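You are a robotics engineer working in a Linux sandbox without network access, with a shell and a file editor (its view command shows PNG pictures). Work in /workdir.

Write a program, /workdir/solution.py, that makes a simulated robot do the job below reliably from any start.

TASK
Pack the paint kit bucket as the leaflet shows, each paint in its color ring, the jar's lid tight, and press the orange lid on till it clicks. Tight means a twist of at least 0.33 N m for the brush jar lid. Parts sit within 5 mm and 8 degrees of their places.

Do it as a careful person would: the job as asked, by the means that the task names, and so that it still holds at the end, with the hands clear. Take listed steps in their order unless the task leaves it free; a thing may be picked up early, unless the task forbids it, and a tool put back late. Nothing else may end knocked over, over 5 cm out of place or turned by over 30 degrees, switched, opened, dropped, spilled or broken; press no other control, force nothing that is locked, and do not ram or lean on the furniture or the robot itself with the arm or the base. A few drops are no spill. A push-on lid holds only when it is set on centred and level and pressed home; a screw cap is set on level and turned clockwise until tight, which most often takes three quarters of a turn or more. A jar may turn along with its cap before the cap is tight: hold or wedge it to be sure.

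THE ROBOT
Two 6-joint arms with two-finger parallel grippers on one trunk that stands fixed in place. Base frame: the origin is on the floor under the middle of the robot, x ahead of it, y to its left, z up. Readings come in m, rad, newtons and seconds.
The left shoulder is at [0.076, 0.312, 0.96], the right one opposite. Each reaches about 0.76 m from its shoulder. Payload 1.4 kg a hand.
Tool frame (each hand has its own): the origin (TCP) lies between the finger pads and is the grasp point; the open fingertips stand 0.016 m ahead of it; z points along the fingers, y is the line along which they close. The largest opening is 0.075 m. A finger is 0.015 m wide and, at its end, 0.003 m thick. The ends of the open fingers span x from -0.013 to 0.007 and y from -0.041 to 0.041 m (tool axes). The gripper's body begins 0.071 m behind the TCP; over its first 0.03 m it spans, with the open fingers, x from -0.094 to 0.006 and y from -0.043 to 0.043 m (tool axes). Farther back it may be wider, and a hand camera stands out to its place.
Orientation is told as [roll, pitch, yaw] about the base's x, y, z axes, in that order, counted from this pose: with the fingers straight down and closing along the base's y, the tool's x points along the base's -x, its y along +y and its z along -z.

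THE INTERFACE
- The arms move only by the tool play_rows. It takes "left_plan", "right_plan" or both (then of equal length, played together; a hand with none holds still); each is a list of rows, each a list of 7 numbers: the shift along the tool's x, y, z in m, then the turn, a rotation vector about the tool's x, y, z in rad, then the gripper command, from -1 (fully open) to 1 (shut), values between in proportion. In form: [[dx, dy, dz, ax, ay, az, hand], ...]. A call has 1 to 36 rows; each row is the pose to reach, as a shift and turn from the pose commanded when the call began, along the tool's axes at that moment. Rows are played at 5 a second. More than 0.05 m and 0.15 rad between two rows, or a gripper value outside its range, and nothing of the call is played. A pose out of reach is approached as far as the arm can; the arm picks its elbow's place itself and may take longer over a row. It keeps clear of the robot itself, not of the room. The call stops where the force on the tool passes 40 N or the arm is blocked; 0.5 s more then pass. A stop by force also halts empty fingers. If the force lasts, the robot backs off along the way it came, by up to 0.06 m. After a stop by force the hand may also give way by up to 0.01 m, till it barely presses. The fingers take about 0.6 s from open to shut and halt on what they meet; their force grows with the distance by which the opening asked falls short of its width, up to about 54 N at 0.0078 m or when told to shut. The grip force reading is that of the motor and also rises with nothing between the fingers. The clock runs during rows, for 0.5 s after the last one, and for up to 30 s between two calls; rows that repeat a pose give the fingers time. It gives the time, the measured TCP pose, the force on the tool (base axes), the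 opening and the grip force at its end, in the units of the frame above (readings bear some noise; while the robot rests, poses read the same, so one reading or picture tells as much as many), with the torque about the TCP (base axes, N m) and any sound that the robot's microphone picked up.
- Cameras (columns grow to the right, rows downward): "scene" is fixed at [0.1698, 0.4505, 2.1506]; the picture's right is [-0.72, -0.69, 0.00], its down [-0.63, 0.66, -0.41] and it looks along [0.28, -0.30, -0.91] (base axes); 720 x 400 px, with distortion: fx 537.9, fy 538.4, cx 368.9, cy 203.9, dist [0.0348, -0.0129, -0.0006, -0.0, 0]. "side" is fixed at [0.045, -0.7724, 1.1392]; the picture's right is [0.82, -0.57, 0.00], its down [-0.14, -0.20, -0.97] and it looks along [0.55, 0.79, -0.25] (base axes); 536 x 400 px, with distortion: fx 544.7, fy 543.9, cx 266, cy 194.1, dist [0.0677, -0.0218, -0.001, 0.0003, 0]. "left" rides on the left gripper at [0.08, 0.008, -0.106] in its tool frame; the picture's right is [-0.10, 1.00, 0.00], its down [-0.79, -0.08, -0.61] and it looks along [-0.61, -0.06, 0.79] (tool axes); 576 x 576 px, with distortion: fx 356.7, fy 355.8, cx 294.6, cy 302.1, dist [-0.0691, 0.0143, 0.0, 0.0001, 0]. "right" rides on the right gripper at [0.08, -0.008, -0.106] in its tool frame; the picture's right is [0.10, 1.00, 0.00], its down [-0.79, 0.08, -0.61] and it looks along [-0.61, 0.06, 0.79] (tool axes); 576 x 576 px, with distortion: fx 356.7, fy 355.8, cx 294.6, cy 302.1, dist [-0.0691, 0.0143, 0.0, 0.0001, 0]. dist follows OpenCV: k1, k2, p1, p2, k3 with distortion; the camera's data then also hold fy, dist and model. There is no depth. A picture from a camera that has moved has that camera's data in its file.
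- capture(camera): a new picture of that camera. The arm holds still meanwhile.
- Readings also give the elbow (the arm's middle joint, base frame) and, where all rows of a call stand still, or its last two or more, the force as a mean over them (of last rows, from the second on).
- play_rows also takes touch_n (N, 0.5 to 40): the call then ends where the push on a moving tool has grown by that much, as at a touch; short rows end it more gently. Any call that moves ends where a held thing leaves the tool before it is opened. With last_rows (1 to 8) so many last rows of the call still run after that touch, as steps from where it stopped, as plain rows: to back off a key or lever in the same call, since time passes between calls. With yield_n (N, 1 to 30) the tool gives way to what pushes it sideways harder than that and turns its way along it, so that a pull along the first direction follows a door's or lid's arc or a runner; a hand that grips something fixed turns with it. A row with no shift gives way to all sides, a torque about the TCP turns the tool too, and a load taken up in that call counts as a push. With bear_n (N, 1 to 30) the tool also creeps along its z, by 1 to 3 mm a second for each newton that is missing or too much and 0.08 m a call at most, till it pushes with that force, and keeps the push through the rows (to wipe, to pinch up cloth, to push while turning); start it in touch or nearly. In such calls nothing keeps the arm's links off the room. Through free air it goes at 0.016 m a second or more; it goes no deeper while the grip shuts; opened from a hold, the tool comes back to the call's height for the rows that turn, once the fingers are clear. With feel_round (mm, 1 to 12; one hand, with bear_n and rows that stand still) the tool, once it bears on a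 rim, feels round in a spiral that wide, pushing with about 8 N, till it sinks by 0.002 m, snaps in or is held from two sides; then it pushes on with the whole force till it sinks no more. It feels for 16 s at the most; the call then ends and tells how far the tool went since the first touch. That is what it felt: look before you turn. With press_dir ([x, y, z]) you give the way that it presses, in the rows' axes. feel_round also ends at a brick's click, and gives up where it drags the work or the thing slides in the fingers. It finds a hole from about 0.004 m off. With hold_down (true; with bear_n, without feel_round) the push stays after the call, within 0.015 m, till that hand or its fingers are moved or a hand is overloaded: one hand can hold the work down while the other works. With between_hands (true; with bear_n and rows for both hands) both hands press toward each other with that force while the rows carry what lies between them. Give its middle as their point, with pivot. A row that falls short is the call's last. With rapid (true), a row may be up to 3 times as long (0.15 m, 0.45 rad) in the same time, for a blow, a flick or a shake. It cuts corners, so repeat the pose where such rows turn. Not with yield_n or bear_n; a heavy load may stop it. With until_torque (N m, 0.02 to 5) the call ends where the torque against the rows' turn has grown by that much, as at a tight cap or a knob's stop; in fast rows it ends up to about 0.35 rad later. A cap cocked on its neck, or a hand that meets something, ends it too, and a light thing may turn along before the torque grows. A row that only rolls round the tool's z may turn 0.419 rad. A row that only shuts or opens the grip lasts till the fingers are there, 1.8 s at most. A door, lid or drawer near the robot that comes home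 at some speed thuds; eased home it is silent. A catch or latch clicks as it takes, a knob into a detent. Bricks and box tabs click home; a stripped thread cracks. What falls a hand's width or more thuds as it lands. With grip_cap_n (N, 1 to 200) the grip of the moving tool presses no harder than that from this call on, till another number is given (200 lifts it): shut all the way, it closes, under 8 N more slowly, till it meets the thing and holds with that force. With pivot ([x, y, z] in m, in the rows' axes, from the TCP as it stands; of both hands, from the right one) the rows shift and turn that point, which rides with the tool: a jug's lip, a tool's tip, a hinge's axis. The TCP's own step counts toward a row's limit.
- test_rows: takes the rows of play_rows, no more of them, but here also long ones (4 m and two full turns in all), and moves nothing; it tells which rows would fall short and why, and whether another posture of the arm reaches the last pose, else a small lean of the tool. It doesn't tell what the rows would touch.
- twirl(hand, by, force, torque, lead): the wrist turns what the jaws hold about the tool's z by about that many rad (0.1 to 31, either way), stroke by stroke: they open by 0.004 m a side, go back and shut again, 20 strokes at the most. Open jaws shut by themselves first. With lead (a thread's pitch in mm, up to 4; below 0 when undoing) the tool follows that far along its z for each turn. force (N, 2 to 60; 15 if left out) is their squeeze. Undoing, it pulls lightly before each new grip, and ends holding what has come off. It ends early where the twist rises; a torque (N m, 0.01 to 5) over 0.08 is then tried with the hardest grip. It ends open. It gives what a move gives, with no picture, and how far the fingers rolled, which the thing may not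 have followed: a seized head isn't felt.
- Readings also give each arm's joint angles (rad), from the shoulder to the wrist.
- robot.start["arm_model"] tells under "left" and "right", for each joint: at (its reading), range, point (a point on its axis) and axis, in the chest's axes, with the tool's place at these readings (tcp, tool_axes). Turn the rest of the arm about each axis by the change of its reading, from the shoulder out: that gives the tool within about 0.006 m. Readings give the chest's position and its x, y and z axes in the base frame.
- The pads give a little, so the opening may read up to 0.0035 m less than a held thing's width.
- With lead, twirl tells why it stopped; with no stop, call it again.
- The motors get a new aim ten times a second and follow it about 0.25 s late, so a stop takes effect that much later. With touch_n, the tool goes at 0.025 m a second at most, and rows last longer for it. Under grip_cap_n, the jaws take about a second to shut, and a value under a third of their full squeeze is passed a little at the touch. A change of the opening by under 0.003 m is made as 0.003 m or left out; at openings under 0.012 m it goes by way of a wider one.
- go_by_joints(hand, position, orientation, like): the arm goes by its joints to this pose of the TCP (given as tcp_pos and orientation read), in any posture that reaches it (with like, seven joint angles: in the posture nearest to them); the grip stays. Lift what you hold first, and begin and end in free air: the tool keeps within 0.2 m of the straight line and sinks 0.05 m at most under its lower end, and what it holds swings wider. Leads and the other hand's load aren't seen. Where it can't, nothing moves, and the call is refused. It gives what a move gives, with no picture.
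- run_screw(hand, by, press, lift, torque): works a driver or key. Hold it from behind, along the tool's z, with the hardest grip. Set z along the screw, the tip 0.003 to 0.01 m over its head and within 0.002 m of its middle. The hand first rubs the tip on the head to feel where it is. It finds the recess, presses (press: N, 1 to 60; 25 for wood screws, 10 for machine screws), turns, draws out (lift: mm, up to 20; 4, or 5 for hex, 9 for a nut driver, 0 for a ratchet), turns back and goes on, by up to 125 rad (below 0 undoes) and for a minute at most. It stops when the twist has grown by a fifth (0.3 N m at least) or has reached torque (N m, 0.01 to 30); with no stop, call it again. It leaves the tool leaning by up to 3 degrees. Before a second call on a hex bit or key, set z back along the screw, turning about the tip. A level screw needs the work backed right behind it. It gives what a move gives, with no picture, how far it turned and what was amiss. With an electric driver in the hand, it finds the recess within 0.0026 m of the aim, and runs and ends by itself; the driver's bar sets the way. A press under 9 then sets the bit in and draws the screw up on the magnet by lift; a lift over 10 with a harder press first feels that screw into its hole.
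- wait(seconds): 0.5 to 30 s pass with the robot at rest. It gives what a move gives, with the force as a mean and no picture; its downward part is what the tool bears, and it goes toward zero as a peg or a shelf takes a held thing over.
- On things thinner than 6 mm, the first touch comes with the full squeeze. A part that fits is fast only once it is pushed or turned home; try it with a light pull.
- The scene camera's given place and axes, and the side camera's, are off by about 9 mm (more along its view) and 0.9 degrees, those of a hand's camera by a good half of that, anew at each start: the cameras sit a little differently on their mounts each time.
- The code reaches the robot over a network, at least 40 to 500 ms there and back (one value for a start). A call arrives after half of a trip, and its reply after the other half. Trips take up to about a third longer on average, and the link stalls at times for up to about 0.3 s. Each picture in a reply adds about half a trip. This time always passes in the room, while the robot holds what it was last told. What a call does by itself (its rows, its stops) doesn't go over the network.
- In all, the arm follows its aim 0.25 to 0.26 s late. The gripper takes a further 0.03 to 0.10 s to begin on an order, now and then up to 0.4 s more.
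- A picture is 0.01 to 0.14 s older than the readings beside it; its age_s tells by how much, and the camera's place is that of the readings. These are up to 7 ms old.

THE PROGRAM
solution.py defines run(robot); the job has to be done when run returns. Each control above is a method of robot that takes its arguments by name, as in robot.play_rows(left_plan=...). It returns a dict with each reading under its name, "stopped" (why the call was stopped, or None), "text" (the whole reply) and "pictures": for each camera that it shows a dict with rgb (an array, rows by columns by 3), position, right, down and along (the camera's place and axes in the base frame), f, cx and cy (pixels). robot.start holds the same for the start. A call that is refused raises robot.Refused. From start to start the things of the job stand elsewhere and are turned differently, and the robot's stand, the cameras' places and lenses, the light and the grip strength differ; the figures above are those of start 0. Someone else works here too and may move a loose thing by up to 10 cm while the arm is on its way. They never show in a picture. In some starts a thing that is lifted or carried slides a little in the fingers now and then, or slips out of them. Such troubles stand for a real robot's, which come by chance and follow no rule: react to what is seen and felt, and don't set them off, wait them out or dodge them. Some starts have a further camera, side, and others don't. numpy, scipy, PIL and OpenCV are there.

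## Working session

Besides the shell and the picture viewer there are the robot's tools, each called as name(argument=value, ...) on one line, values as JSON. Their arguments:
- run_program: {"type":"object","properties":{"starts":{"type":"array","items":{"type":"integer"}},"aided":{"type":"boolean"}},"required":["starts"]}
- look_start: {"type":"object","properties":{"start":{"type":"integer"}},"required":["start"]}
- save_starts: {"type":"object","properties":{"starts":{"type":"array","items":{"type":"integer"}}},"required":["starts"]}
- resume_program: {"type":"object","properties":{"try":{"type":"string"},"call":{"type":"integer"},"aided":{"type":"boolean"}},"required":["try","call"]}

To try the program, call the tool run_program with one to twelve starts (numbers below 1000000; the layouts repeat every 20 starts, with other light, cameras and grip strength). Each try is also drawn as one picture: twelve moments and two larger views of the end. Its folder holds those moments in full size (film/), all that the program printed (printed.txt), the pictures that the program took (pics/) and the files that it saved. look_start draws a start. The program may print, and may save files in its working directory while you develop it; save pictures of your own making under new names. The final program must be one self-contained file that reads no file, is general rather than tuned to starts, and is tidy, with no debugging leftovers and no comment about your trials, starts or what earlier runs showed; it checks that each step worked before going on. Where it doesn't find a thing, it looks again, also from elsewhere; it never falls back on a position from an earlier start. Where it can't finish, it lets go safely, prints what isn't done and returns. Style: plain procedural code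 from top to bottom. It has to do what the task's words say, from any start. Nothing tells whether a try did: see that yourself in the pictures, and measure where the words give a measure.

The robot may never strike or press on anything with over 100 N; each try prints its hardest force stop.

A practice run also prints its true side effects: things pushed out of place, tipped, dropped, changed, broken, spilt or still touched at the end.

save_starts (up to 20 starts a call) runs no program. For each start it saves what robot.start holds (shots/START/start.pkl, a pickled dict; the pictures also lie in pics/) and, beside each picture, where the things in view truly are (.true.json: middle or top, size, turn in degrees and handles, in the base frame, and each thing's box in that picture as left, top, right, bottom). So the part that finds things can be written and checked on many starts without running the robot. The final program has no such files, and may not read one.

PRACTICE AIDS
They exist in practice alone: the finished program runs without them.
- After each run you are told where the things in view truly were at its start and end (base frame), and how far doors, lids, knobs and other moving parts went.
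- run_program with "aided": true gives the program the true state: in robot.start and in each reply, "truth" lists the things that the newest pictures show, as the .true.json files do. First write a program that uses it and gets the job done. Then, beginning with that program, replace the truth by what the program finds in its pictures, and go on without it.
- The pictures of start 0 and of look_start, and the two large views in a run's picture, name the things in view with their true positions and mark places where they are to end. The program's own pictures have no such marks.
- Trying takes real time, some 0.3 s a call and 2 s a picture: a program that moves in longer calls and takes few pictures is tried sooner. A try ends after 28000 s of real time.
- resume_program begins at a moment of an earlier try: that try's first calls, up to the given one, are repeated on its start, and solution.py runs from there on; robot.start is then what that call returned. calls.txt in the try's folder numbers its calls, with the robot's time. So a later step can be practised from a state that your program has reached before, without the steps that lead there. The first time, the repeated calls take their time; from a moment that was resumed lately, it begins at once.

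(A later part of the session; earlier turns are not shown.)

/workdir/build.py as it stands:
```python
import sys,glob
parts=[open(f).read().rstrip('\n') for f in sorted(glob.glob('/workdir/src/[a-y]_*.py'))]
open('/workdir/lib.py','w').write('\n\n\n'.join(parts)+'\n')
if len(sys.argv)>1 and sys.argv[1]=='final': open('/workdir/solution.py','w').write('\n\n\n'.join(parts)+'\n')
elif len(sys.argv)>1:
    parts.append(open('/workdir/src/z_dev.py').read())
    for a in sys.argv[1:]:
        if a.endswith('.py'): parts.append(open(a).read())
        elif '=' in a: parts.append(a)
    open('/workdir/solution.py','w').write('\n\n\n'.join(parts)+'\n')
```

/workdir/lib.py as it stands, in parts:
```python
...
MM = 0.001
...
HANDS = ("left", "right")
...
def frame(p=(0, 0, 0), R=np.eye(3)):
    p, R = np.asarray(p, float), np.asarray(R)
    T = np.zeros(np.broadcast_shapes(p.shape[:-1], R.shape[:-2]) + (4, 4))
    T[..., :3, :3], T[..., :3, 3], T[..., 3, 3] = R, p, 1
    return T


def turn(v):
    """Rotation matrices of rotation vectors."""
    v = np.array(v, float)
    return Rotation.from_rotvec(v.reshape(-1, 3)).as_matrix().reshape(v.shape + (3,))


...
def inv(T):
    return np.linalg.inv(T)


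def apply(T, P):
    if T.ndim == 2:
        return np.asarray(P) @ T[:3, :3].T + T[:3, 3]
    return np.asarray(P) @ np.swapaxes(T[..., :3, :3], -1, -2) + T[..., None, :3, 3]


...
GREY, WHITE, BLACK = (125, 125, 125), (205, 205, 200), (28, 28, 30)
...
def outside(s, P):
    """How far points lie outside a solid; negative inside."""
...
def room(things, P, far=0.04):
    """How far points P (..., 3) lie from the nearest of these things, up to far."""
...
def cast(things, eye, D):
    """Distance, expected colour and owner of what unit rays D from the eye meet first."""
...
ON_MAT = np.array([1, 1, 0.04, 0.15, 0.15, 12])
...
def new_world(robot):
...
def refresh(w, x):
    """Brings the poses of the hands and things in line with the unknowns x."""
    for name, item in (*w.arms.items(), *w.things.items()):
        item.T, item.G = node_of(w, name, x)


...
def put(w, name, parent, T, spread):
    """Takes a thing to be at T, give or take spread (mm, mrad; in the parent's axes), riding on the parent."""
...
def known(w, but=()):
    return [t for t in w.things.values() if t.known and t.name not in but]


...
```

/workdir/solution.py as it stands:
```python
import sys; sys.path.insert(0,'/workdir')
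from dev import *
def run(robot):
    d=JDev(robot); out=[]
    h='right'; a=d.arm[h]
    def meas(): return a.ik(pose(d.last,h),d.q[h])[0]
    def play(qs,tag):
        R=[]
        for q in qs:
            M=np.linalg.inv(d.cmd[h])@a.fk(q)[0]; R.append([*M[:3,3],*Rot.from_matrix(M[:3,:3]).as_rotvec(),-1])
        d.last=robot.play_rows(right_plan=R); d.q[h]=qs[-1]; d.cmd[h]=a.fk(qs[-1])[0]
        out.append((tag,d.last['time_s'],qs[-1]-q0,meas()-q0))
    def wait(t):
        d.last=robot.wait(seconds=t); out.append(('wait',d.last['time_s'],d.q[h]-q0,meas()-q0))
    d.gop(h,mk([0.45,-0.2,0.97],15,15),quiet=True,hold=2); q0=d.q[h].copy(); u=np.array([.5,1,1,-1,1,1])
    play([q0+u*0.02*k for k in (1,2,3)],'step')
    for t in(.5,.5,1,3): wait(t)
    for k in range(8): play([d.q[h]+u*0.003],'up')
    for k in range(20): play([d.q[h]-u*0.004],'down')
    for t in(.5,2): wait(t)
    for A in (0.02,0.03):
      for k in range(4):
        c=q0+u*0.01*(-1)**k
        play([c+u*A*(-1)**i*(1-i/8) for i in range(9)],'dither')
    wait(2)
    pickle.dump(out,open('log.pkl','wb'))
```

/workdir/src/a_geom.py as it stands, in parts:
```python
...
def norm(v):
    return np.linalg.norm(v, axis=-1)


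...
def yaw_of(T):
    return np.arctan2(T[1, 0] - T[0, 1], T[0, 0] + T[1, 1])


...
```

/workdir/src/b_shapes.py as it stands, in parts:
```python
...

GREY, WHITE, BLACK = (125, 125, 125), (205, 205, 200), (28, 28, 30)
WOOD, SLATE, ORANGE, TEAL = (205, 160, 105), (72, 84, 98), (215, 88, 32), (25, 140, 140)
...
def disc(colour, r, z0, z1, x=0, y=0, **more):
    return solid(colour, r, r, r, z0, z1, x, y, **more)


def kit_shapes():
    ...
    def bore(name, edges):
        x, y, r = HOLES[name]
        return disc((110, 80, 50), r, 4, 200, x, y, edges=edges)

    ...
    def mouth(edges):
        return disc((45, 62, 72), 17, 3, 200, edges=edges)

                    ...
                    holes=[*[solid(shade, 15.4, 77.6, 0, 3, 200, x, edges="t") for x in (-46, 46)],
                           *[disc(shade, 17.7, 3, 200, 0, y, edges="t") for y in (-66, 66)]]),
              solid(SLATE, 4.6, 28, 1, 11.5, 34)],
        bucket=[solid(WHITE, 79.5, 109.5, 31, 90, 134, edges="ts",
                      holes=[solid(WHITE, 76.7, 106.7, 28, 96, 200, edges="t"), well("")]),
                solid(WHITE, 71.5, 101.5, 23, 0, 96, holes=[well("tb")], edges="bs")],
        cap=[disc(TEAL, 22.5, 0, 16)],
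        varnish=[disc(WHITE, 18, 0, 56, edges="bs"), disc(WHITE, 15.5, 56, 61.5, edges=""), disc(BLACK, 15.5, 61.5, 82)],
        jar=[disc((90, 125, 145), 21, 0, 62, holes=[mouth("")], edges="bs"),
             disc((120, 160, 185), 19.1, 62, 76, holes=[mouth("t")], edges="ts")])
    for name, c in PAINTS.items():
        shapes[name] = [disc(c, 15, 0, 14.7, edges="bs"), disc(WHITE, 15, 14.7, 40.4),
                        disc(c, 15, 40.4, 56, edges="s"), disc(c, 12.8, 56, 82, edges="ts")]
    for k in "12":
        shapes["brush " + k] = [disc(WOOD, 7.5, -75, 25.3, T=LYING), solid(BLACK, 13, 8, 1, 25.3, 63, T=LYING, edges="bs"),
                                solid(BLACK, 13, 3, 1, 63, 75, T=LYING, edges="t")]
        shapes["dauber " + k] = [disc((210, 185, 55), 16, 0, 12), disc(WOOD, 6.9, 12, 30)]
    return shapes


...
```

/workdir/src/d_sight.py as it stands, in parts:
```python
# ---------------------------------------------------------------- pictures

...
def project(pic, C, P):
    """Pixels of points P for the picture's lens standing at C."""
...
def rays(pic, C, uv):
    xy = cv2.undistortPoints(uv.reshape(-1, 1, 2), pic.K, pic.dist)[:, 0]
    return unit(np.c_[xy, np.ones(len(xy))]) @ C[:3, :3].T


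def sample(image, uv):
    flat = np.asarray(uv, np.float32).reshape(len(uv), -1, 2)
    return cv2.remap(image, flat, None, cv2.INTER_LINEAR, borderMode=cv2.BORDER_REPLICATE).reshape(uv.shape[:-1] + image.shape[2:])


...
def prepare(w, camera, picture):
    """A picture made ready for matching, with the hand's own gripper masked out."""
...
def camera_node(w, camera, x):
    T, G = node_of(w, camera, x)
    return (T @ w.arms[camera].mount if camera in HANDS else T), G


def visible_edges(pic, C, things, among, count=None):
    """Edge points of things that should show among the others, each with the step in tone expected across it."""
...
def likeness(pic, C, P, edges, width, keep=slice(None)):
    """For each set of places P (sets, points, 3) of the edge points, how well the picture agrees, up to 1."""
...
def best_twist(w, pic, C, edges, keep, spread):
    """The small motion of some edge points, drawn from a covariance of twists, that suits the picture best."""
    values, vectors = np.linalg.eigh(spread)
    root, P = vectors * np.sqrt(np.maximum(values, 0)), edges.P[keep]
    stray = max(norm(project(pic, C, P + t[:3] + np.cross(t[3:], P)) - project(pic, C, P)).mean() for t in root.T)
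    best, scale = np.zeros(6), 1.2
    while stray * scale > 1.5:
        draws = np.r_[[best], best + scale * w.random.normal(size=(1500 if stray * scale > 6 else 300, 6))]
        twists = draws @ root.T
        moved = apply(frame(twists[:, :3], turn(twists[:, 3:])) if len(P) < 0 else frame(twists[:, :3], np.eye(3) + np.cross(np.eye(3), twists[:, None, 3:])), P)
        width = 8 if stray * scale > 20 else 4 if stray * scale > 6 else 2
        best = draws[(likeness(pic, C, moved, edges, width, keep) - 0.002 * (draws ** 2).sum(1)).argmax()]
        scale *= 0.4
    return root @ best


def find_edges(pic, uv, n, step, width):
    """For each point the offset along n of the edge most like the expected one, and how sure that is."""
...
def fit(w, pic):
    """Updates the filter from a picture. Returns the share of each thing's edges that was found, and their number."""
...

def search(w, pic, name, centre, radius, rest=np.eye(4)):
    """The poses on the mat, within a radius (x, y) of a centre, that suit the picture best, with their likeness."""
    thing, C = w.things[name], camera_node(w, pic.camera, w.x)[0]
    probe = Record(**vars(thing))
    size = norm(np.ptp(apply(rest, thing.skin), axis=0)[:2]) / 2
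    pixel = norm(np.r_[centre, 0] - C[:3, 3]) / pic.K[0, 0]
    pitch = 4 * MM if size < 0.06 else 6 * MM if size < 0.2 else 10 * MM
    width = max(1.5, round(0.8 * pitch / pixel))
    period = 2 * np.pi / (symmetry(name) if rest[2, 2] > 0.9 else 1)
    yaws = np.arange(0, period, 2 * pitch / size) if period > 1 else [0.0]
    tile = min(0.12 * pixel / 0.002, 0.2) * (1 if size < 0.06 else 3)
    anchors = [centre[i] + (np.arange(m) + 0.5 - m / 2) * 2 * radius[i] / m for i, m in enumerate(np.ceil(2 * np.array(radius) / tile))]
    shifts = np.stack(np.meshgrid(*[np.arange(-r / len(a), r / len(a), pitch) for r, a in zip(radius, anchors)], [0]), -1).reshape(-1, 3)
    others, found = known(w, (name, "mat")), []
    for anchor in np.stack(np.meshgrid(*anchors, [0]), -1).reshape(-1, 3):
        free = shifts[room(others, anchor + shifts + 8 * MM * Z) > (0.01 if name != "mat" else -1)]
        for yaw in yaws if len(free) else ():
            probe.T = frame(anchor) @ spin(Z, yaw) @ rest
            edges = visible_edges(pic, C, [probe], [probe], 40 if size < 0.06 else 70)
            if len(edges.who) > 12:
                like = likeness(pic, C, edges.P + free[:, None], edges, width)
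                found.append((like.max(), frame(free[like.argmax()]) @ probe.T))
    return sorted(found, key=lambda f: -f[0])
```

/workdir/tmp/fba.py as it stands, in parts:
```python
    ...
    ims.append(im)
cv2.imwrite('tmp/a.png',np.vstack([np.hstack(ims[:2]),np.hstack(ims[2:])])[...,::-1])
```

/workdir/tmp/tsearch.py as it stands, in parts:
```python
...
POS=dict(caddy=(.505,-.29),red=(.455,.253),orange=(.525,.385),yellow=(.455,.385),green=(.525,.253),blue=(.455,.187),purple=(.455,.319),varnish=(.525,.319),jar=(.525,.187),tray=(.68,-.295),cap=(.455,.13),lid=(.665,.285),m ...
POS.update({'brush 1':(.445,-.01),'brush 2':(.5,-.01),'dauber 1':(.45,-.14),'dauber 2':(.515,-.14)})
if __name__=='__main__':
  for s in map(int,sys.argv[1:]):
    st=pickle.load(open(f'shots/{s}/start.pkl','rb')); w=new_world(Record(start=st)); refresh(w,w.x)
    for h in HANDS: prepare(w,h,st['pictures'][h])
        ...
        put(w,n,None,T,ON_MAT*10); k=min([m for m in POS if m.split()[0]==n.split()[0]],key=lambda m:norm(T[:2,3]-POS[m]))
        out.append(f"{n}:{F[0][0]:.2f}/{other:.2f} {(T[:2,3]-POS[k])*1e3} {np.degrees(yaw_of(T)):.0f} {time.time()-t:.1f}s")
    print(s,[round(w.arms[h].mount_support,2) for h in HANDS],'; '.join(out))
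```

```bash
cd /workdir; python3 - <<'E'
s=open('src/d_sight.py').read()
s=s.replace('''        moved = apply(frame(twists[:, :3], turn(twists[:, 3:])) if len(P) < 0 else frame(twists[:, :3], np.eye(3) + np.cross(np.eye(3), twists[:, None, 3:])), P)
''','''        moved = apply(frame(twists[:, :3], np.eye(3) + np.cross(np.eye(3), twists[:, None, 3:])), P)
''')
s=s.replace('''def search(w, pic,''','''def grey_of(w, pic, C):
    """The tone that the grey mat has in this picture."""
    mat = w.things["mat"]
    P = np.mgrid[-0.18:0.18:0.01, -0.43:0.43:0.01, 0:1].reshape(3, -1).T
    P = apply(mat.T, P) if mat.known else P + [0.58, 0, 0]
    uv = project(pic, C, P[room(known(w, ["mat"]), P) > 0.01])
    uv = uv[sample(pic.clear, uv) > 0.99]
    return np.median(tone(sample(pic.image, uv) if len(uv) > 50 else pic.image.reshape(-1, 3)), 0)


def patches(pic, C, thing, among):
    """Points on and closely round a thing as the camera should see them, with their tones against the mat's."""
    uv = project(pic, C, apply(thing.T, thing.skin))
    low, high = uv.min(0), uv.max(0)
    rim = 0.1 * (high - low).min() + 1
    pitch = np.sqrt(np.prod(high - low + 2 * rim) / 110)
    uv = np.stack(np.meshgrid(*[np.arange(a - rim, b + rim, pitch) for a, b in zip(low, high)]), -1).reshape(-1, 2)
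    D = rays(pic, C, uv)
    depth, colour, owner = cast(among, C[:3, 3], D)
    own = owner == [t.name for t in among].index(thing.name)
    flat = -C[2, 3] / np.minimum(D[:, 2], -0.05)
    k = (own | (depth > flat - 2 * MM)) & (sample(pic.clear, uv) > 0.99)
    return Record(P=(C[:3, 3] + D * np.where(own, depth, flat)[:, None])[k], own=own[k],
                  tone=np.where(own[:, None], tone(colour) - tone(GREY), 0)[k].astype(np.float32))


def colour_likeness(pic, C, P, patch, grey):
    """For each set of places P (sets, points, 3) of the patches, how well the picture's colours agree, up to 1."""
    uv = project(pic, C, P.astype(np.float32))
    seen = (tone(sample(pic.image, uv)) - grey) * sample(pic.clear, uv)[..., None]
    weight = np.where(patch.own, 1, 0.4).astype(np.float32)
    miss = ((seen - patch.tone) ** 2).sum(-1) @ weight
    return 1 - miss / (((seen ** 2).sum(-1) + (patch.tone ** 2).sum(-1) + 0.05) @ weight)


def search(w, pic,''')
s=s.replace('''    others, found = known(w, (name, "mat")), []
''','''    others, found, grey = known(w, (name, "mat")), [], grey_of(w, pic, C)
''')
s=s.replace('''                like = likeness(pic, C, edges.P + free[:, None], edges, width)
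                found.append((like.max(), frame(free[like.argmax()]) @ probe.T))
''','''                like = likeness(pic, C, edges.P + free[:, None], edges, width)
                k = np.argsort(-like)[:40]
                patch = patches(pic, C, probe, [probe])
                like = like[k] + colour_likeness(pic, C, patch.P + free[k, None], patch, grey) * (name != "mat")
                found.append((like.max(), frame(free[k[like.argmax()]]) @ probe.T))
''')
open('src/d_sight.py','w').write(s)
E
python3 build.py
cat > tmp/tfit.py <<'E'
import sys,pickle,time; sys.path.insert(0,'/workdir'); sys.path.insert(0,'/workdir/tmp')
from lib import *
import lib
from tsearch import POS
def overlay(w,pic,k=1.5):
    C=camera_node(w,pic.camera,w.x)[0]; T=known(w); E=visible_edges(pic,C,T,T); uv=project(pic,C,E.P)
    im=cv2.resize(np.clip(pic.image*(0.6+0.4*pic.clear[...,None])*1.3,0,255).astype('u1'),None,fx=k,fy=k,interpolation=cv2.INTER_CUBIC)
    if len(uv):
        off,sure=find_edges(pic,uv,E.n,E.step,2)
        for u,o,s in zip(uv,off,sure): cv2.circle(im,tuple(int(round(v)) for v in (u+.5)*k-.5),1,(0,255,0) if s>.3 and abs(o)<1.2 else (255,0,255),-1)
    return im
def world(s):
    st=pickle.load(open(f'shots/{s}/start.pkl','rb')); w=new_world(Record(start=st)); refresh(w,w.x)
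    for n in w.things: put(w,n,None,frame((*POS[n],0)),ON_MAT*1)
    return st,w
if __name__=='__main__':
  ims=[];acc={}
  for s in range(20):
    st,w=world(s); out=[]
    for c in('scene','right','left','side'):
        t=time.time(); pic=prepare(w,c,st['pictures'][c]); sup=fit(w,pic); out.append(f"{c} {time.time()-t:.2f}s {np.average([v[0] for v in sup.values()],weights=[v[1] for v in sup.values()]):.2f}")
        if s==3 and c in HANDS: ims.append(overlay(w,pic))
        if c in HANDS and np.average([v[0] for v in sup.values()],weights=[v[1] for v in sup.values()])>0.55:
            C=camera_node(w,c,w.x)[0]; g=grey_of(w,pic,C); T=known(w)
            uv=np.mgrid[4:572:3,4:450:3].reshape(2,-1).T.astype(float); uv=uv[sample(pic.clear,uv)>.99]
            d,col,own=cast(T,C[:3,3],rays(pic,C,uv)); seen=tone(sample(pic.image,uv))-g
            P=C[:3,3]+rays(pic,C,uv)*d[:,None]
            for i,t in enumerate(T):
                L=apply(inv(t.T),P[own==i]); 
                if not len(L): continue
                part=np.argmin([abs(outside(q,apply(inv(q.T),L))) for q in t.shape],0)
                for j in range(len(t.shape)):
                    if (part==j).sum()>6: acc.setdefault((t.name.split()[0],j),[]).append(np.r_[np.median(seen[own==i][part==j],0),np.median(tone(col[own==i][part==j])-tone(GREY),0),t.shape[j].colour])
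    print(s,out,round(w.x[w.base[2]]*1e3,1))
  np.set_printoptions(precision=2)
  Mi=np.linalg.inv([[.7/3]*3,[1,-1,0],[.5,.5,-1]])
  for k,v in acc.items():
    v=np.array(v); m=np.median(v,0); print(k,len(v),m[:3],v[:,:3].std(0),'exp',m[3:6],'->',(np.exp(Mi@(m[:3]-m[3:6]))*(m[6:]+12)-12).round())
  cv2.imwrite('tmp/a.png',np.hstack(ims)[:700,:,::-1])
E
python3 tmp/tfit.py
```

```text
0 ['scene 0.59s 0.66', 'right 0.76s 0.81', 'left 0.57s 0.72', 'side 0.38s 0.72'] 3.5
1 ['scene 0.41s 0.73', 'right 0.78s 0.80', 'left 0.51s 0.68', 'side 0.29s 0.65'] 4.5
2 ['scene 0.34s 0.73', 'right 0.65s 0.76', 'left 0.63s 0.70', 'side 0.36s 0.71'] 2.7
3 ['scene 0.35s 0.73', 'right 0.63s 0.79', 'left 0.78s 0.69', 'side 0.45s 0.74'] 5.8
4 ['scene 0.42s 0.65', 'right 0.86s 0.78', 'left 0.72s 0.71', 'side 0.36s 0.70'] 7.2
5 ['scene 0.30s 0.75', 'right 0.57s 0.75', 'left 0.64s 0.72', 'side 0.44s 0.68'] 0.8
6 ['scene 0.51s 0.75', 'right 0.76s 0.75', 'left 0.61s 0.71', 'side 0.46s 0.74'] 0.5
7 ['scene 0.32s 0.71', 'right 0.54s 0.73', 'left 0.60s 0.69', 'side 0.43s 0.61'] 3.2
8 ['scene 0.40s 0.70', 'right 0.69s 0.82', 'left 0.76s 0.69', 'side 0.45s 0.72'] 5.0
9 ['scene 0.48s 0.72', 'right 0.81s 0.76', 'left 0.46s 0.62', 'side 0.30s 0.74'] 5.4
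10 ['scene 0.25s 0.73', 'right 0.44s 0.79', 'left 0.38s 0.72', 'side 0.28s 0.72'] 1.6
11 ['scene 0.23s 0.72', 'right 0.46s 0.76', 'left 0.38s 0.63', 'side 0.23s 0.70'] 8.2
12 ['scene 0.22s 0.74', 'right 0.38s 0.79', 'left 0.34s 0.68', 'side 0.23s 0.77'] 2.8
13 ['scene 0.22s 0.74', 'right 0.45s 0.78', 'left 0.33s 0.62', 'side 0.22s 0.62'] 6.4
14 ['scene 0.22s 0.73', 'right 0.40s 0.75', 'left 0.39s 0.62', 'side 0.23s 0.69'] 6.9
15 ['scene 0.21s 0.71', 'right 0.43s 0.79', 'left 0.32s 0.71', 'side 0.22s 0.78'] 4.9
16 ['scene 0.22s 0.72', 'right 0.37s 0.81', 'left 0.33s 0.68', 'side 0.24s 0.67'] 3.9
17 ['scene 0.22s 0.75', 'right 0.37s 0.72', 'left 0.32s 0.68', 'side 0.24s 0.51'] 5.6
18 ['scene 0.27s 0.69', 'right 0.34s 0.72', 'left 0.38s 0.65', 'side 0.24s 0.73'] 5.3
19 ['scene 0.22s 0.73', 'right 0.38s 0.74', 'left 0.34s 0.69', 'side 0.23s 0.69'] 2.1
('mat', 0) 40 [-0. -0. -0.] [0.02 0.   0.  ] exp [0. 0. 0.] -> [125. 125. 125.]
('lid', 0) 34 [-0.1   0.59  0.83] [0.06 0.01 0.02] exp [-0.23  0.83  1.26] -> [196. 105.  59.]
('caddy', 0) 20 [-0.22  0.16  0.34] [0.04 0.   0.01] exp [-0.09  0.23  0.51] -> [151. 127.  96.]
('caddy', 2) 16 [-0.03  0.14  0.75] [0.03 0.01 0.03] exp [-0.11  0.15  1.66] -> [168. 144.  71.]
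('caddy', 4) 12 [-0.23  0.64  0.45] [0.04 0.07 0.03] exp [-0.43  1.56  0.69] -> [144.  73.  63.]
('caddy', 7) 5 [-0.2  -0.16  0.28] [0.04 0.03 0.01] exp [-0.41 -0.99  0.28] -> [ 94. 110.  75.]
('tray', 0) 20 [-0.2  -0.07 -0.11] [0.05 0.01 0.01] exp [-0.25 -0.14 -0.21] -> [ 85.  92. 100.]
('bucket', 0) 37 [0.03 0.01 0.02] [0.07 0.02 0.02] exp [0.1  0.   0.02] -> [184. 182. 180.]
('bucket', 1) 40 [-0.02  0.01  0.01] [0.05 0.01 0.02] exp [0.1  0.   0.02] -> [171. 169. 167.]
('cap', 0) 33 [-0.09 -0.75 -0.44] [0.07 0.05 0.03] exp [-0.27 -1.46 -0.73] -> [ 62. 139. 149.]
('varnish', 0) 23 [-0.12  0.02  0.02] [0.18 0.02 0.04] exp [0.1  0.   0.02] -> [147. 143. 142.]
('red', 0) 30 [-0.57  0.57  0.3 ] [0.09 0.1  0.06] exp [-0.62  1.49  0.66] -> [109.  54.  53.]
('red', 1) 29 [-0.03  0.01 -0.  ] [0.06 0.01 0.01] exp [0.1  0.   0.02] -> [165. 165. 165.]
('red', 2) 28 [-0.48  0.99  0.54] [0.06 0.05 0.02] exp [-0.62  1.49  0.66] -> [171.  54.  51.]
('red', 3) 25 [-0.44  0.96  0.52] [0.07 0.02 0.01] exp [-0.62  1.49  0.66] -> [178.  58.  55.]
('blue', 0) 35 [-0.51 -0.19 -0.44] [0.06 0.04 0.07] exp [-0.51 -0.63 -1.1 ] -> [ 56.  72. 108.]
('blue', 1) 35 [-0.07 -0.   -0.01] [0.05 0.01 0.01] exp [0.1  0.   0.02] -> [156. 156. 158.]
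('blue', 2) 35 [-0.39 -0.41 -0.74] [0.05 0.05 0.05] exp [-0.51 -0.63 -1.1 ] -> [ 54.  89. 162.]
('blue', 3) 35 [-0.34 -0.38 -0.73] [0.05 0.03 0.03] exp [-0.51 -0.63 -1.1 ] -> [ 60.  95. 173.]
('green', 1) 13 [-0.21 -0.03 -0.01] [0.05 0.02 0.02] exp [0.1  0.   0.02] -> [122. 127. 126.]
('green', 2) 13 [-0.51 -0.51  0.15] [0.02 0.04 0.01] exp [-0.6  -0.95  0.27] -> [ 59. 108.  67.]
('green', 3) 12 [-0.47 -0.5   0.16] [0.03 0.02 0.01] exp [-0.6  -0.95  0.27] -> [ 64. 116.  71.]
('brush', 0) 39 [0.08 0.14 0.28] [0.11 0.01 0.02] exp [0.07 0.23 0.51] -> [184. 158. 127.]
('dauber', 0) 40 [0.07 0.08 0.6 ] [0.04 0.01 0.01] exp [0.03 0.12 1.16] -> [178. 164.  91.]
('dauber', 1) 39 [-0.03  0.15  0.4 ] [0.07 0.   0.04] exp [-0.09  0.23  0.5 ] -> [208. 177. 124.]
('brush', 1) 47 [-0.66  0.   -0.04] [0.05 0.01 0.03] exp [-0.88  0.   -0.05] -> [43. 43. 45.]
('lid', 1) 16 [-0.37  0.72  0.99] [0.06 0.03 0.05] exp [-0.42  0.81  1.2 ] -> [205.  93.  42.]
('jar', 0) 21 [-0.36 -0.14 -0.14] [0.08 0.02 0.02] exp [-0.25 -0.29 -0.28] -> [ 86. 101. 109.]
('jar', 1) 13 [ 0.   -0.17 -0.21] [0.08 0.   0.01] exp [-0.08 -0.26 -0.27] -> [147. 177. 203.]
('yellow', 0) 21 [-0.58  0.1   0.52] [0.05 0.01 0.06] exp [-0.31  0.15  1.58] -> [89. 79. 43.]
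('yellow', 1) 20 [-0.3   0.02  0.08] [0.04 0.   0.01] exp [0.1  0.   0.02] -> [114. 111. 104.]
('yellow', 2) 20 [-0.46  0.14  0.94] [0.04 0.01 0.1 ] exp [-0.31  0.15  1.58] -> [131. 111.  38.]
('yellow', 3) 19 [-0.22  0.14  0.97] [0.11 0.01 0.04] exp [-0.31  0.15  1.58] -> [189. 163.  57.]
('orange', 0) 28 [-0.75  0.36  0.49] [0.12 0.06 0.08] exp [-0.46  0.7   1.5 ] -> [77. 50. 32.]
('orange', 1) 28 [-0.39  0.03  0.08] [0.08 0.01 0.03] exp [0.1  0.   0.02] -> [100.  96.  89.]
('orange', 2) 25 [-0.52  0.56  0.91] [0.07 0.02 0.06] exp [-0.46  0.7   1.5 ] -> [147.  78.  34.]
('orange', 3) 22 [-0.33  0.58  0.95] [0.05 0.01 0.02] exp [-0.46  0.7   1.5 ] -> [201. 107.  47.]
('brush', 2) 38 [-0.64  0.   -0.05] [0.04 0.01 0.01] exp [-0.88  0.   -0.05] -> [44. 44. 47.]
('caddy', 1) 12 [-0.4   0.25  0.49] [0.08 0.02 0.04] exp [-0.09  0.23  0.5 ] -> [128.  97.  63.]
('caddy', 3) 13 [-0.12  0.45  0.68] [0.05 0.02 0.04] exp [-0.26  0.72  1.59] -> [167. 103.  64.]
('varnish', 1) 9 [ 0.2   0.01 -0.01] [0.03 0.   0.01] exp [0.1  0.   0.02] -> [234. 233. 235.]
('varnish', 2) 12 [-0.64  0.01 -0.06] [0.09 0.04 0.06] exp [-1.04  0.   -0.05] -> [59. 58. 63.]
('purple', 0) 12 [-0.51  0.17 -0.31] [0.07 0.03 0.03] exp [-0.37  0.66 -0.67] -> [76. 61. 97.]
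('purple', 1) 11 [-0.07  0.   -0.01] [0.08 0.   0.01] exp [0.1  0.   0.02] -> [155. 154. 157.]
('purple', 2) 9 [-0.35  0.32 -0.46] [0.05 0.01 0.01] exp [-0.37  0.66 -0.67] -> [101.  69. 141.]
('purple', 3) 7 [-0.4   0.31 -0.44] [0.05 0.01 0.01] exp [-0.37  0.66 -0.67] -> [ 94.  64. 130.]
('caddy', 5) 3 [-0.21  0.23 -0.13] [0.02 0.01 0.  ] exp [-0.16  0.69 -0.69] -> [97. 76. 98.]
('tray', 1) 4 [-0.5  -0.08 -0.13] [0.03 0.   0.01] exp [-0.45 -0.13 -0.2 ] -> [70. 77. 86.]
('green', 0) 1 [-0.55 -0.13  0.08] [0. 0. 0.] exp [-0.6  -0.95  0.27] -> [67. 80. 67.]
```

View /workdir/tmp/a.png

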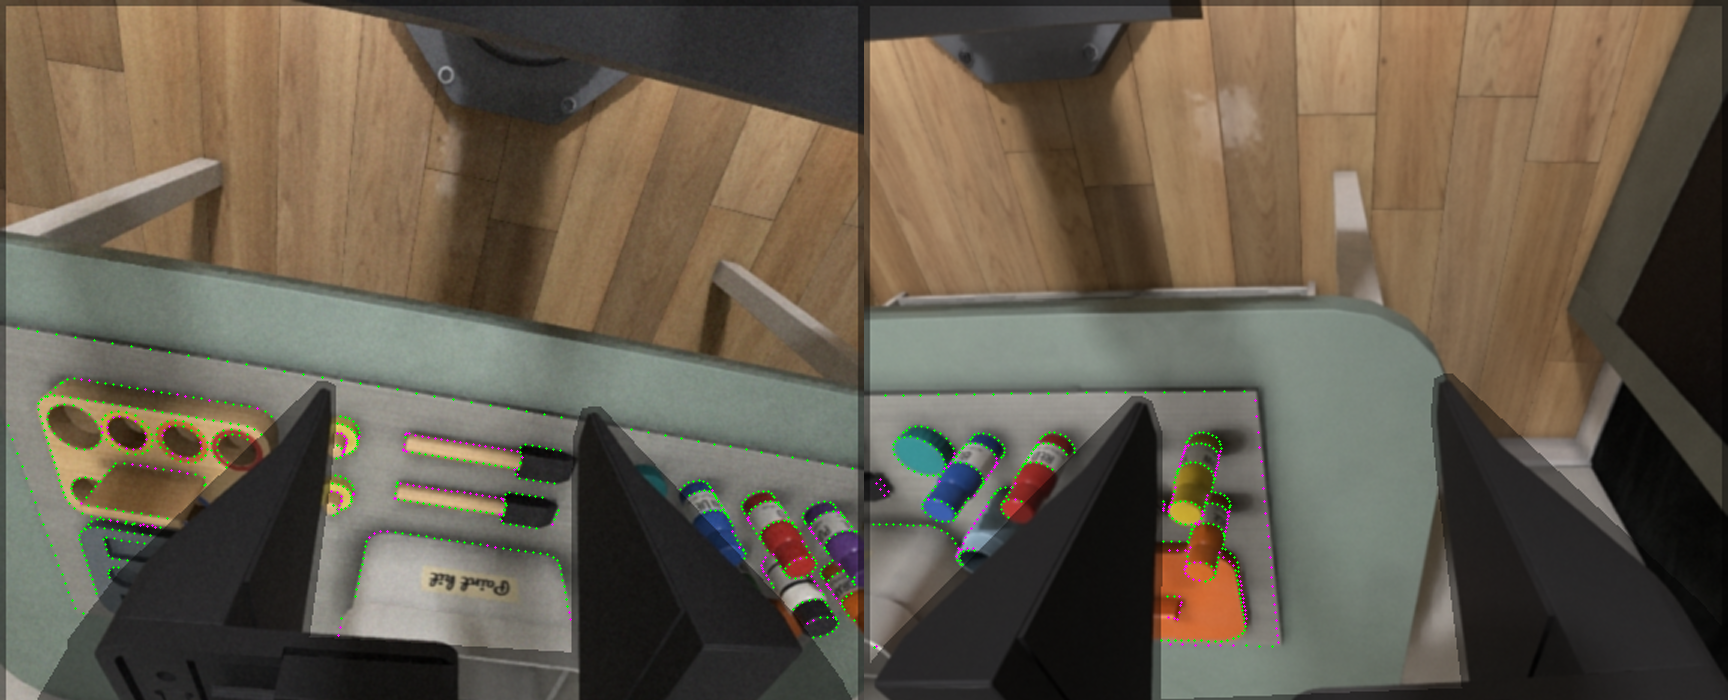

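```bash
cd /workdir; python3 - <<'E'
s=open('src/b_shapes.py').read()
a=s.index('GREY, WHITE'); b=s.index('HOLES =')
s=s[:a]+'''GREY, WHITE, BLACK = (125, 125, 125), (190, 189, 187), (45, 45, 48)
WOOD, SLATE, ORANGE, TEAL = (175, 145, 105), (80, 88, 97), (200, 100, 52), (62, 139, 149)
PAINTS = dict(yellow=(180, 155, 52), orange=(195, 104, 45), red=(175, 56, 53),
              purple=(98, 66, 135), blue=(57, 92, 168), green=(62, 114, 69))
'''+s[b:]
s=s.replace('(110, 80, 50), r, 4','(95, 75, 55), r, 4').replace('(90, 125, 145), 21','(88, 106, 116), 21').replace('(120, 160, 185)','(135, 165, 190)').replace('(210, 185, 55)','(180, 164, 85)').replace('(45, 62, 72)','(52, 64, 72)')
s=s.replace('[disc(c, 15, 0, 14.7, edges="bs")','[disc(np.multiply(c, 0.7), 15, 0, 14.7, edges="bs")')
open('src/b_shapes.py','w').write(s)
s=open('tmp/tsearch.py').read()
s=s.replace('''        out.append(f"{n}:{F[0][0]:.2f}/{other:.2f} {(T[:2,3]-POS[k])*1e3} {np.degrees(yaw_of(T)):.0f} {time.time()-t:.1f}s")''','''        e=T[:2,3]-POS[k]; e0=e if n=='mat' else e0
        out.append(f"{n[:4]} {F[0][0]:.2f}/{other:.2f}"+(f" BAD{(e*1e3)}" if norm(e-e0)>0.02 else ''))''').replace("print(s,[round(w.arms[h].mount_support,2) for h in HANDS],","print(s,")
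open('tmp/tsearch.py','w').write(s)
E
python3 build.py; export OMP_NUM_THREADS=1 OPENBLAS_NUM_THREADS=1; (python3 tmp/tsearch.py 0 1 2 3 4 5 6 7 8 9 > tmp/o1.txt &  python3 tmp/tsearch.py 10 11 12 13 14 15 16 17 18 19 > tmp/o2.txt; wait); cat tmp/o1.txt tmp/o2.txt
```

```text
0 mat 0.32/0.15; lid 1.59/1.12; cadd 1.14/0.73; tray 1.39/0.97; buck 1.06/0.83; cap 1.27/0.81; varn 1.15/1.06 BAD[-107.  -257.3]; jar 1.62/1.09; yell 1.46/1.26; oran 1.34/1.13; red 1.09/1.00 BAD[ 364.3 -231.3]; purp 1.19/0.80; blue 1.03/0.52; gree 1.20/0.69; brus 1.65/1.33; daub 1.53/1.51; brus 1.61/1.15; daub 1.51/0.88
1 mat 0.38/0.10; lid 1.78/1.09; cadd 1.31/0.75; tray 1.29/1.01; buck 1.13/0.90; cap 1.64/0.84; varn 1.41/1.35; jar 1.47/1.33 BAD[ -83. -167.]; yell 1.49/1.38; oran 1.47/1.26; red 1.43/1.24; purp 1.46/1.01; blue 1.64/0.46; gree 1.37/0.67; brus 1.66/1.04; daub 1.58/1.56; brus 1.59/1.04; daub 1.56/1.26
2 mat 0.41/0.13; lid 1.65/1.12; cadd 1.31/0.71; tray 1.36/0.99; buck 0.87/0.77; cap 1.59/0.89; varn 1.26/1.17; jar 1.40/1.23; yell 1.47/1.37; oran 1.46/1.26; red 1.45/1.04; purp 1.46/0.57; blue 1.42/0.57; gree 1.41/0.65; brus 1.67/1.09; daub 1.61/1.48; brus 1.09/1.02 BAD[ -8. 106.]; daub 1.48/1.12
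3 mat 0.41/0.13; lid 1.75/1.11; cadd 1.31/0.76; tray 1.27/0.97; buck 0.88/0.84 BAD[-19.  -5.]; cap 1.68/1.00; varn 1.35/1.15; jar 1.46/1.21; yell 1.46/1.44; oran 1.53/1.35; red 1.54/1.01; purp 1.45/0.68; blue 1.51/0.78; gree 1.48/0.67; brus 1.54/1.15; daub 1.66/1.59; brus 1.50/1.15; daub 1.59/1.20
4 mat 0.34/0.15; lid 1.61/1.15; cadd 0.70/0.64; tray 1.45/0.99; buck 0.91/0.82; cap 1.39/0.87; varn 1.12/1.09 BAD[ -87. -283.]; jar 1.44/1.00; yell 1.41/1.39; oran 1.47/1.22; red 1.40/1.03; purp 1.48/0.74; blue 1.30/0.50; gree 1.31/0.64; brus 1.66/1.13; daub 1.51/1.46; brus 1.60/1.13; daub 1.46/1.12
5 mat 0.38/0.12; lid 1.79/1.08; cadd 1.28/0.77; tray 1.25/0.95; buck 1.05/0.94; cap 1.63/0.91; varn 1.43/1.43 BAD[ -55. -279.]; jar 1.47/1.40 BAD[  -4.3 -151. ]; yell 1.48/1.37; oran 1.46/1.25; red 1.44/0.92; purp 1.44/0.67; blue 1.39/0.54; gree 1.45/0.58; brus 1.68/1.09; daub 1.54/1.53; brus 1.64/1.09; daub 1.53/1.26
6 mat 0.42/0.13; lid 1.68/1.11; cadd 1.29/0.72; tray 1.32/0.99; buck 0.99/0.76; cap 1.57/0.86; varn 1.35/1.17; jar 1.47/1.29; yell 1.52/1.39; oran 1.49/1.30; red 1.49/1.02; purp 1.43/0.97; blue 1.50/0.56; gree 1.50/0.76; brus 1.61/1.13; daub 1.68/1.51; brus 1.58/1.13; daub 1.51/1.16
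7 mat 0.37/0.13; lid 1.69/1.14; cadd 1.30/0.79; tray 1.35/0.97; buck 0.91/0.90; cap 1.47/0.88; varn 1.28/1.19; jar 1.40/1.32 BAD[ -99. -159.]; yell 1.43/1.41; oran 1.50/1.22; red 1.40/1.08; purp 1.40/0.90; blue 1.44/0.62; gree 1.41/0.71; brus 1.61/1.14; daub 1.63/1.51; brus 1.59/1.14; daub 1.51/1.19
8 mat 0.32/0.14; lid 1.57/1.17; cadd 1.32/0.75; tray 1.40/1.01; buck 1.00/0.82; cap 1.17/0.80; varn 1.17/1.00 BAD[ -35. -279.]; jar 1.39/1.39; yell 1.42/1.33; oran 1.42/1.16; red 1.35/1.02; purp 1.57/0.62; blue 1.16/0.49; gree 1.24/0.70; brus 1.68/1.19; daub 1.49/1.22; brus 1.63/1.19; daub 1.22/0.87
9 mat 0.33/0.12; lid 1.76/1.13; cadd 1.26/0.75; tray 1.30/1.02; buck 0.94/0.86; cap 1.51/0.88; varn 1.34/1.31; jar 1.37/1.36 BAD[ -83. -151.]; yell 1.47/1.42; oran 1.50/1.24; red 1.43/0.88; purp 1.45/0.55; blue 1.37/0.57; gree 1.41/0.63; brus 1.56/1.29; daub 1.62/1.54; brus 1.53/1.13; daub 1.54/1.21
10 mat 0.42/0.12; lid 1.60/1.10; cadd 1.32/0.74; tray 1.35/0.96; buck 0.96/0.74; cap 1.63/0.88; varn 1.39/1.09; jar 1.50/1.15; yell 1.49/1.45; oran 1.54/1.26; red 1.45/0.83; purp 1.47/0.94; blue 1.51/0.60; gree 1.52/0.65; brus 1.63/1.15; daub 1.62/1.46; brus 1.34/1.15; daub 1.46/1.15
11 mat 0.40/0.12; lid 1.67/1.11; cadd 1.32/0.80; tray 1.36/1.00; buck 0.93/0.80; cap 1.63/0.90; varn 1.38/1.14; jar 1.45/1.13; yell 1.53/1.44; oran 1.54/1.28; red 1.47/1.11; purp 1.49/0.96; blue 1.52/0.59; gree 1.52/0.68; brus 1.61/1.14; daub 1.71/1.29; brus 1.16/1.14; daub 1.68/1.20
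12 mat 0.35/0.10; lid 1.59/1.10; cadd 1.42/0.76; tray 1.42/0.98; buck 1.11/0.85; cap 1.41/0.44; varn 1.38/1.09; jar 1.06/0.79; yell 1.45/0.98; oran 1.47/1.26; red 1.46/0.85; purp 1.41/0.94; blue 1.40/0.49; gree 1.44/0.66; brus 1.74/1.38; daub 1.60/1.08; brus 1.74/1.16; daub 1.59/1.08
13 mat 0.34/0.13; lid 1.62/1.11; cadd 1.24/0.74; tray 1.31/0.94; buck 0.93/0.81; cap 1.55/0.89; varn 1.34/1.14; jar 1.48/1.15; yell 1.49/1.42; oran 1.51/1.24; red 1.42/1.00; purp 1.44/0.96; blue 1.46/0.57; gree 1.46/0.67; brus 1.62/1.12; daub 1.60/1.46; brus 1.12/1.12 BAD[16.  94.7]; daub 1.46/1.13
14 mat 0.33/0.11; lid 1.60/1.05; cadd 1.34/0.77; tray 1.34/0.95; buck 1.17/0.85; cap 1.18/0.86; varn 1.35/1.23 BAD[-111.  -261.3]; jar 1.02/0.89; yell 1.39/1.34; oran 1.42/1.23; red 1.43/1.04; purp 1.46/1.00; blue 1.40/0.52; gree 1.34/0.63; brus 1.74/1.13; daub 1.59/1.53; brus 1.72/1.13; daub 1.53/0.96
15 mat 0.38/0.12; lid 1.68/1.17; cadd 1.32/0.77; tray 1.34/0.98; buck 0.96/0.89; cap 1.06/0.83; varn 1.22/1.04 BAD[ -51. -271.]; jar 1.41/1.36; yell 1.43/1.31; oran 1.39/1.15; red 1.33/1.08; purp 1.54/0.64; blue 1.11/0.53; gree 1.30/0.71; brus 1.62/1.14; daub 1.49/1.40; brus 1.58/1.14; daub 1.40/0.93
16 mat 0.33/0.11; lid 1.76/1.13; cadd 1.26/0.72; tray 1.24/1.01; buck 1.24/0.94; cap 1.64/0.87; varn 1.35/1.28; jar 1.45/1.37 BAD[ -83. -143.]; yell 1.48/1.35; oran 1.44/1.26; red 1.41/1.24; purp 1.41/0.55; blue 1.41/0.49; gree 1.43/0.74; brus 1.58/1.32; daub 1.58/1.57; brus 1.56/1.10; daub 1.57/1.26
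17 mat 0.46/0.10; lid 1.60/1.10; cadd 1.47/0.77; tray 1.33/0.94; buck 1.12/0.87; cap 1.38/0.54; varn 1.34/1.24; jar 1.08/0.84; yell 1.46/1.14; oran 1.46/1.23; red 1.41/1.00; purp 1.39/0.96; blue 1.41/0.52; gree 1.36/0.65; brus 1.76/1.12; daub 1.60/1.13; brus 1.74/1.12; daub 1.56/1.13
18 mat 0.36/0.11; lid 1.60/1.15; cadd 1.38/0.75; tray 1.38/0.98; buck 0.88/0.84; cap 1.23/0.85; varn 1.11/1.09; jar 1.54/1.51 BAD[ -99. -123.]; yell 1.42/1.37; oran 1.44/1.34; red 1.55/1.02; purp 1.63/0.65; blue 1.37/0.70; gree 1.36/0.70; brus 1.58/1.14; daub 1.39/1.38; brus 1.54/1.14; daub 1.39/1.03
19 mat 0.44/0.14; lid 1.48/1.07; cadd 1.34/0.72; tray 1.40/0.97; buck 1.15/0.86; cap 1.34/0.59; varn 1.29/1.10; jar 1.10/0.80; yell 1.46/1.07; oran 1.51/1.20; red 1.38/0.99; purp 1.43/0.92; blue 1.34/0.54; gree 1.36/0.67; brus 1.73/1.36; daub 1.59/1.02; brus 1.70/1.19; daub 1.55/1.02
```

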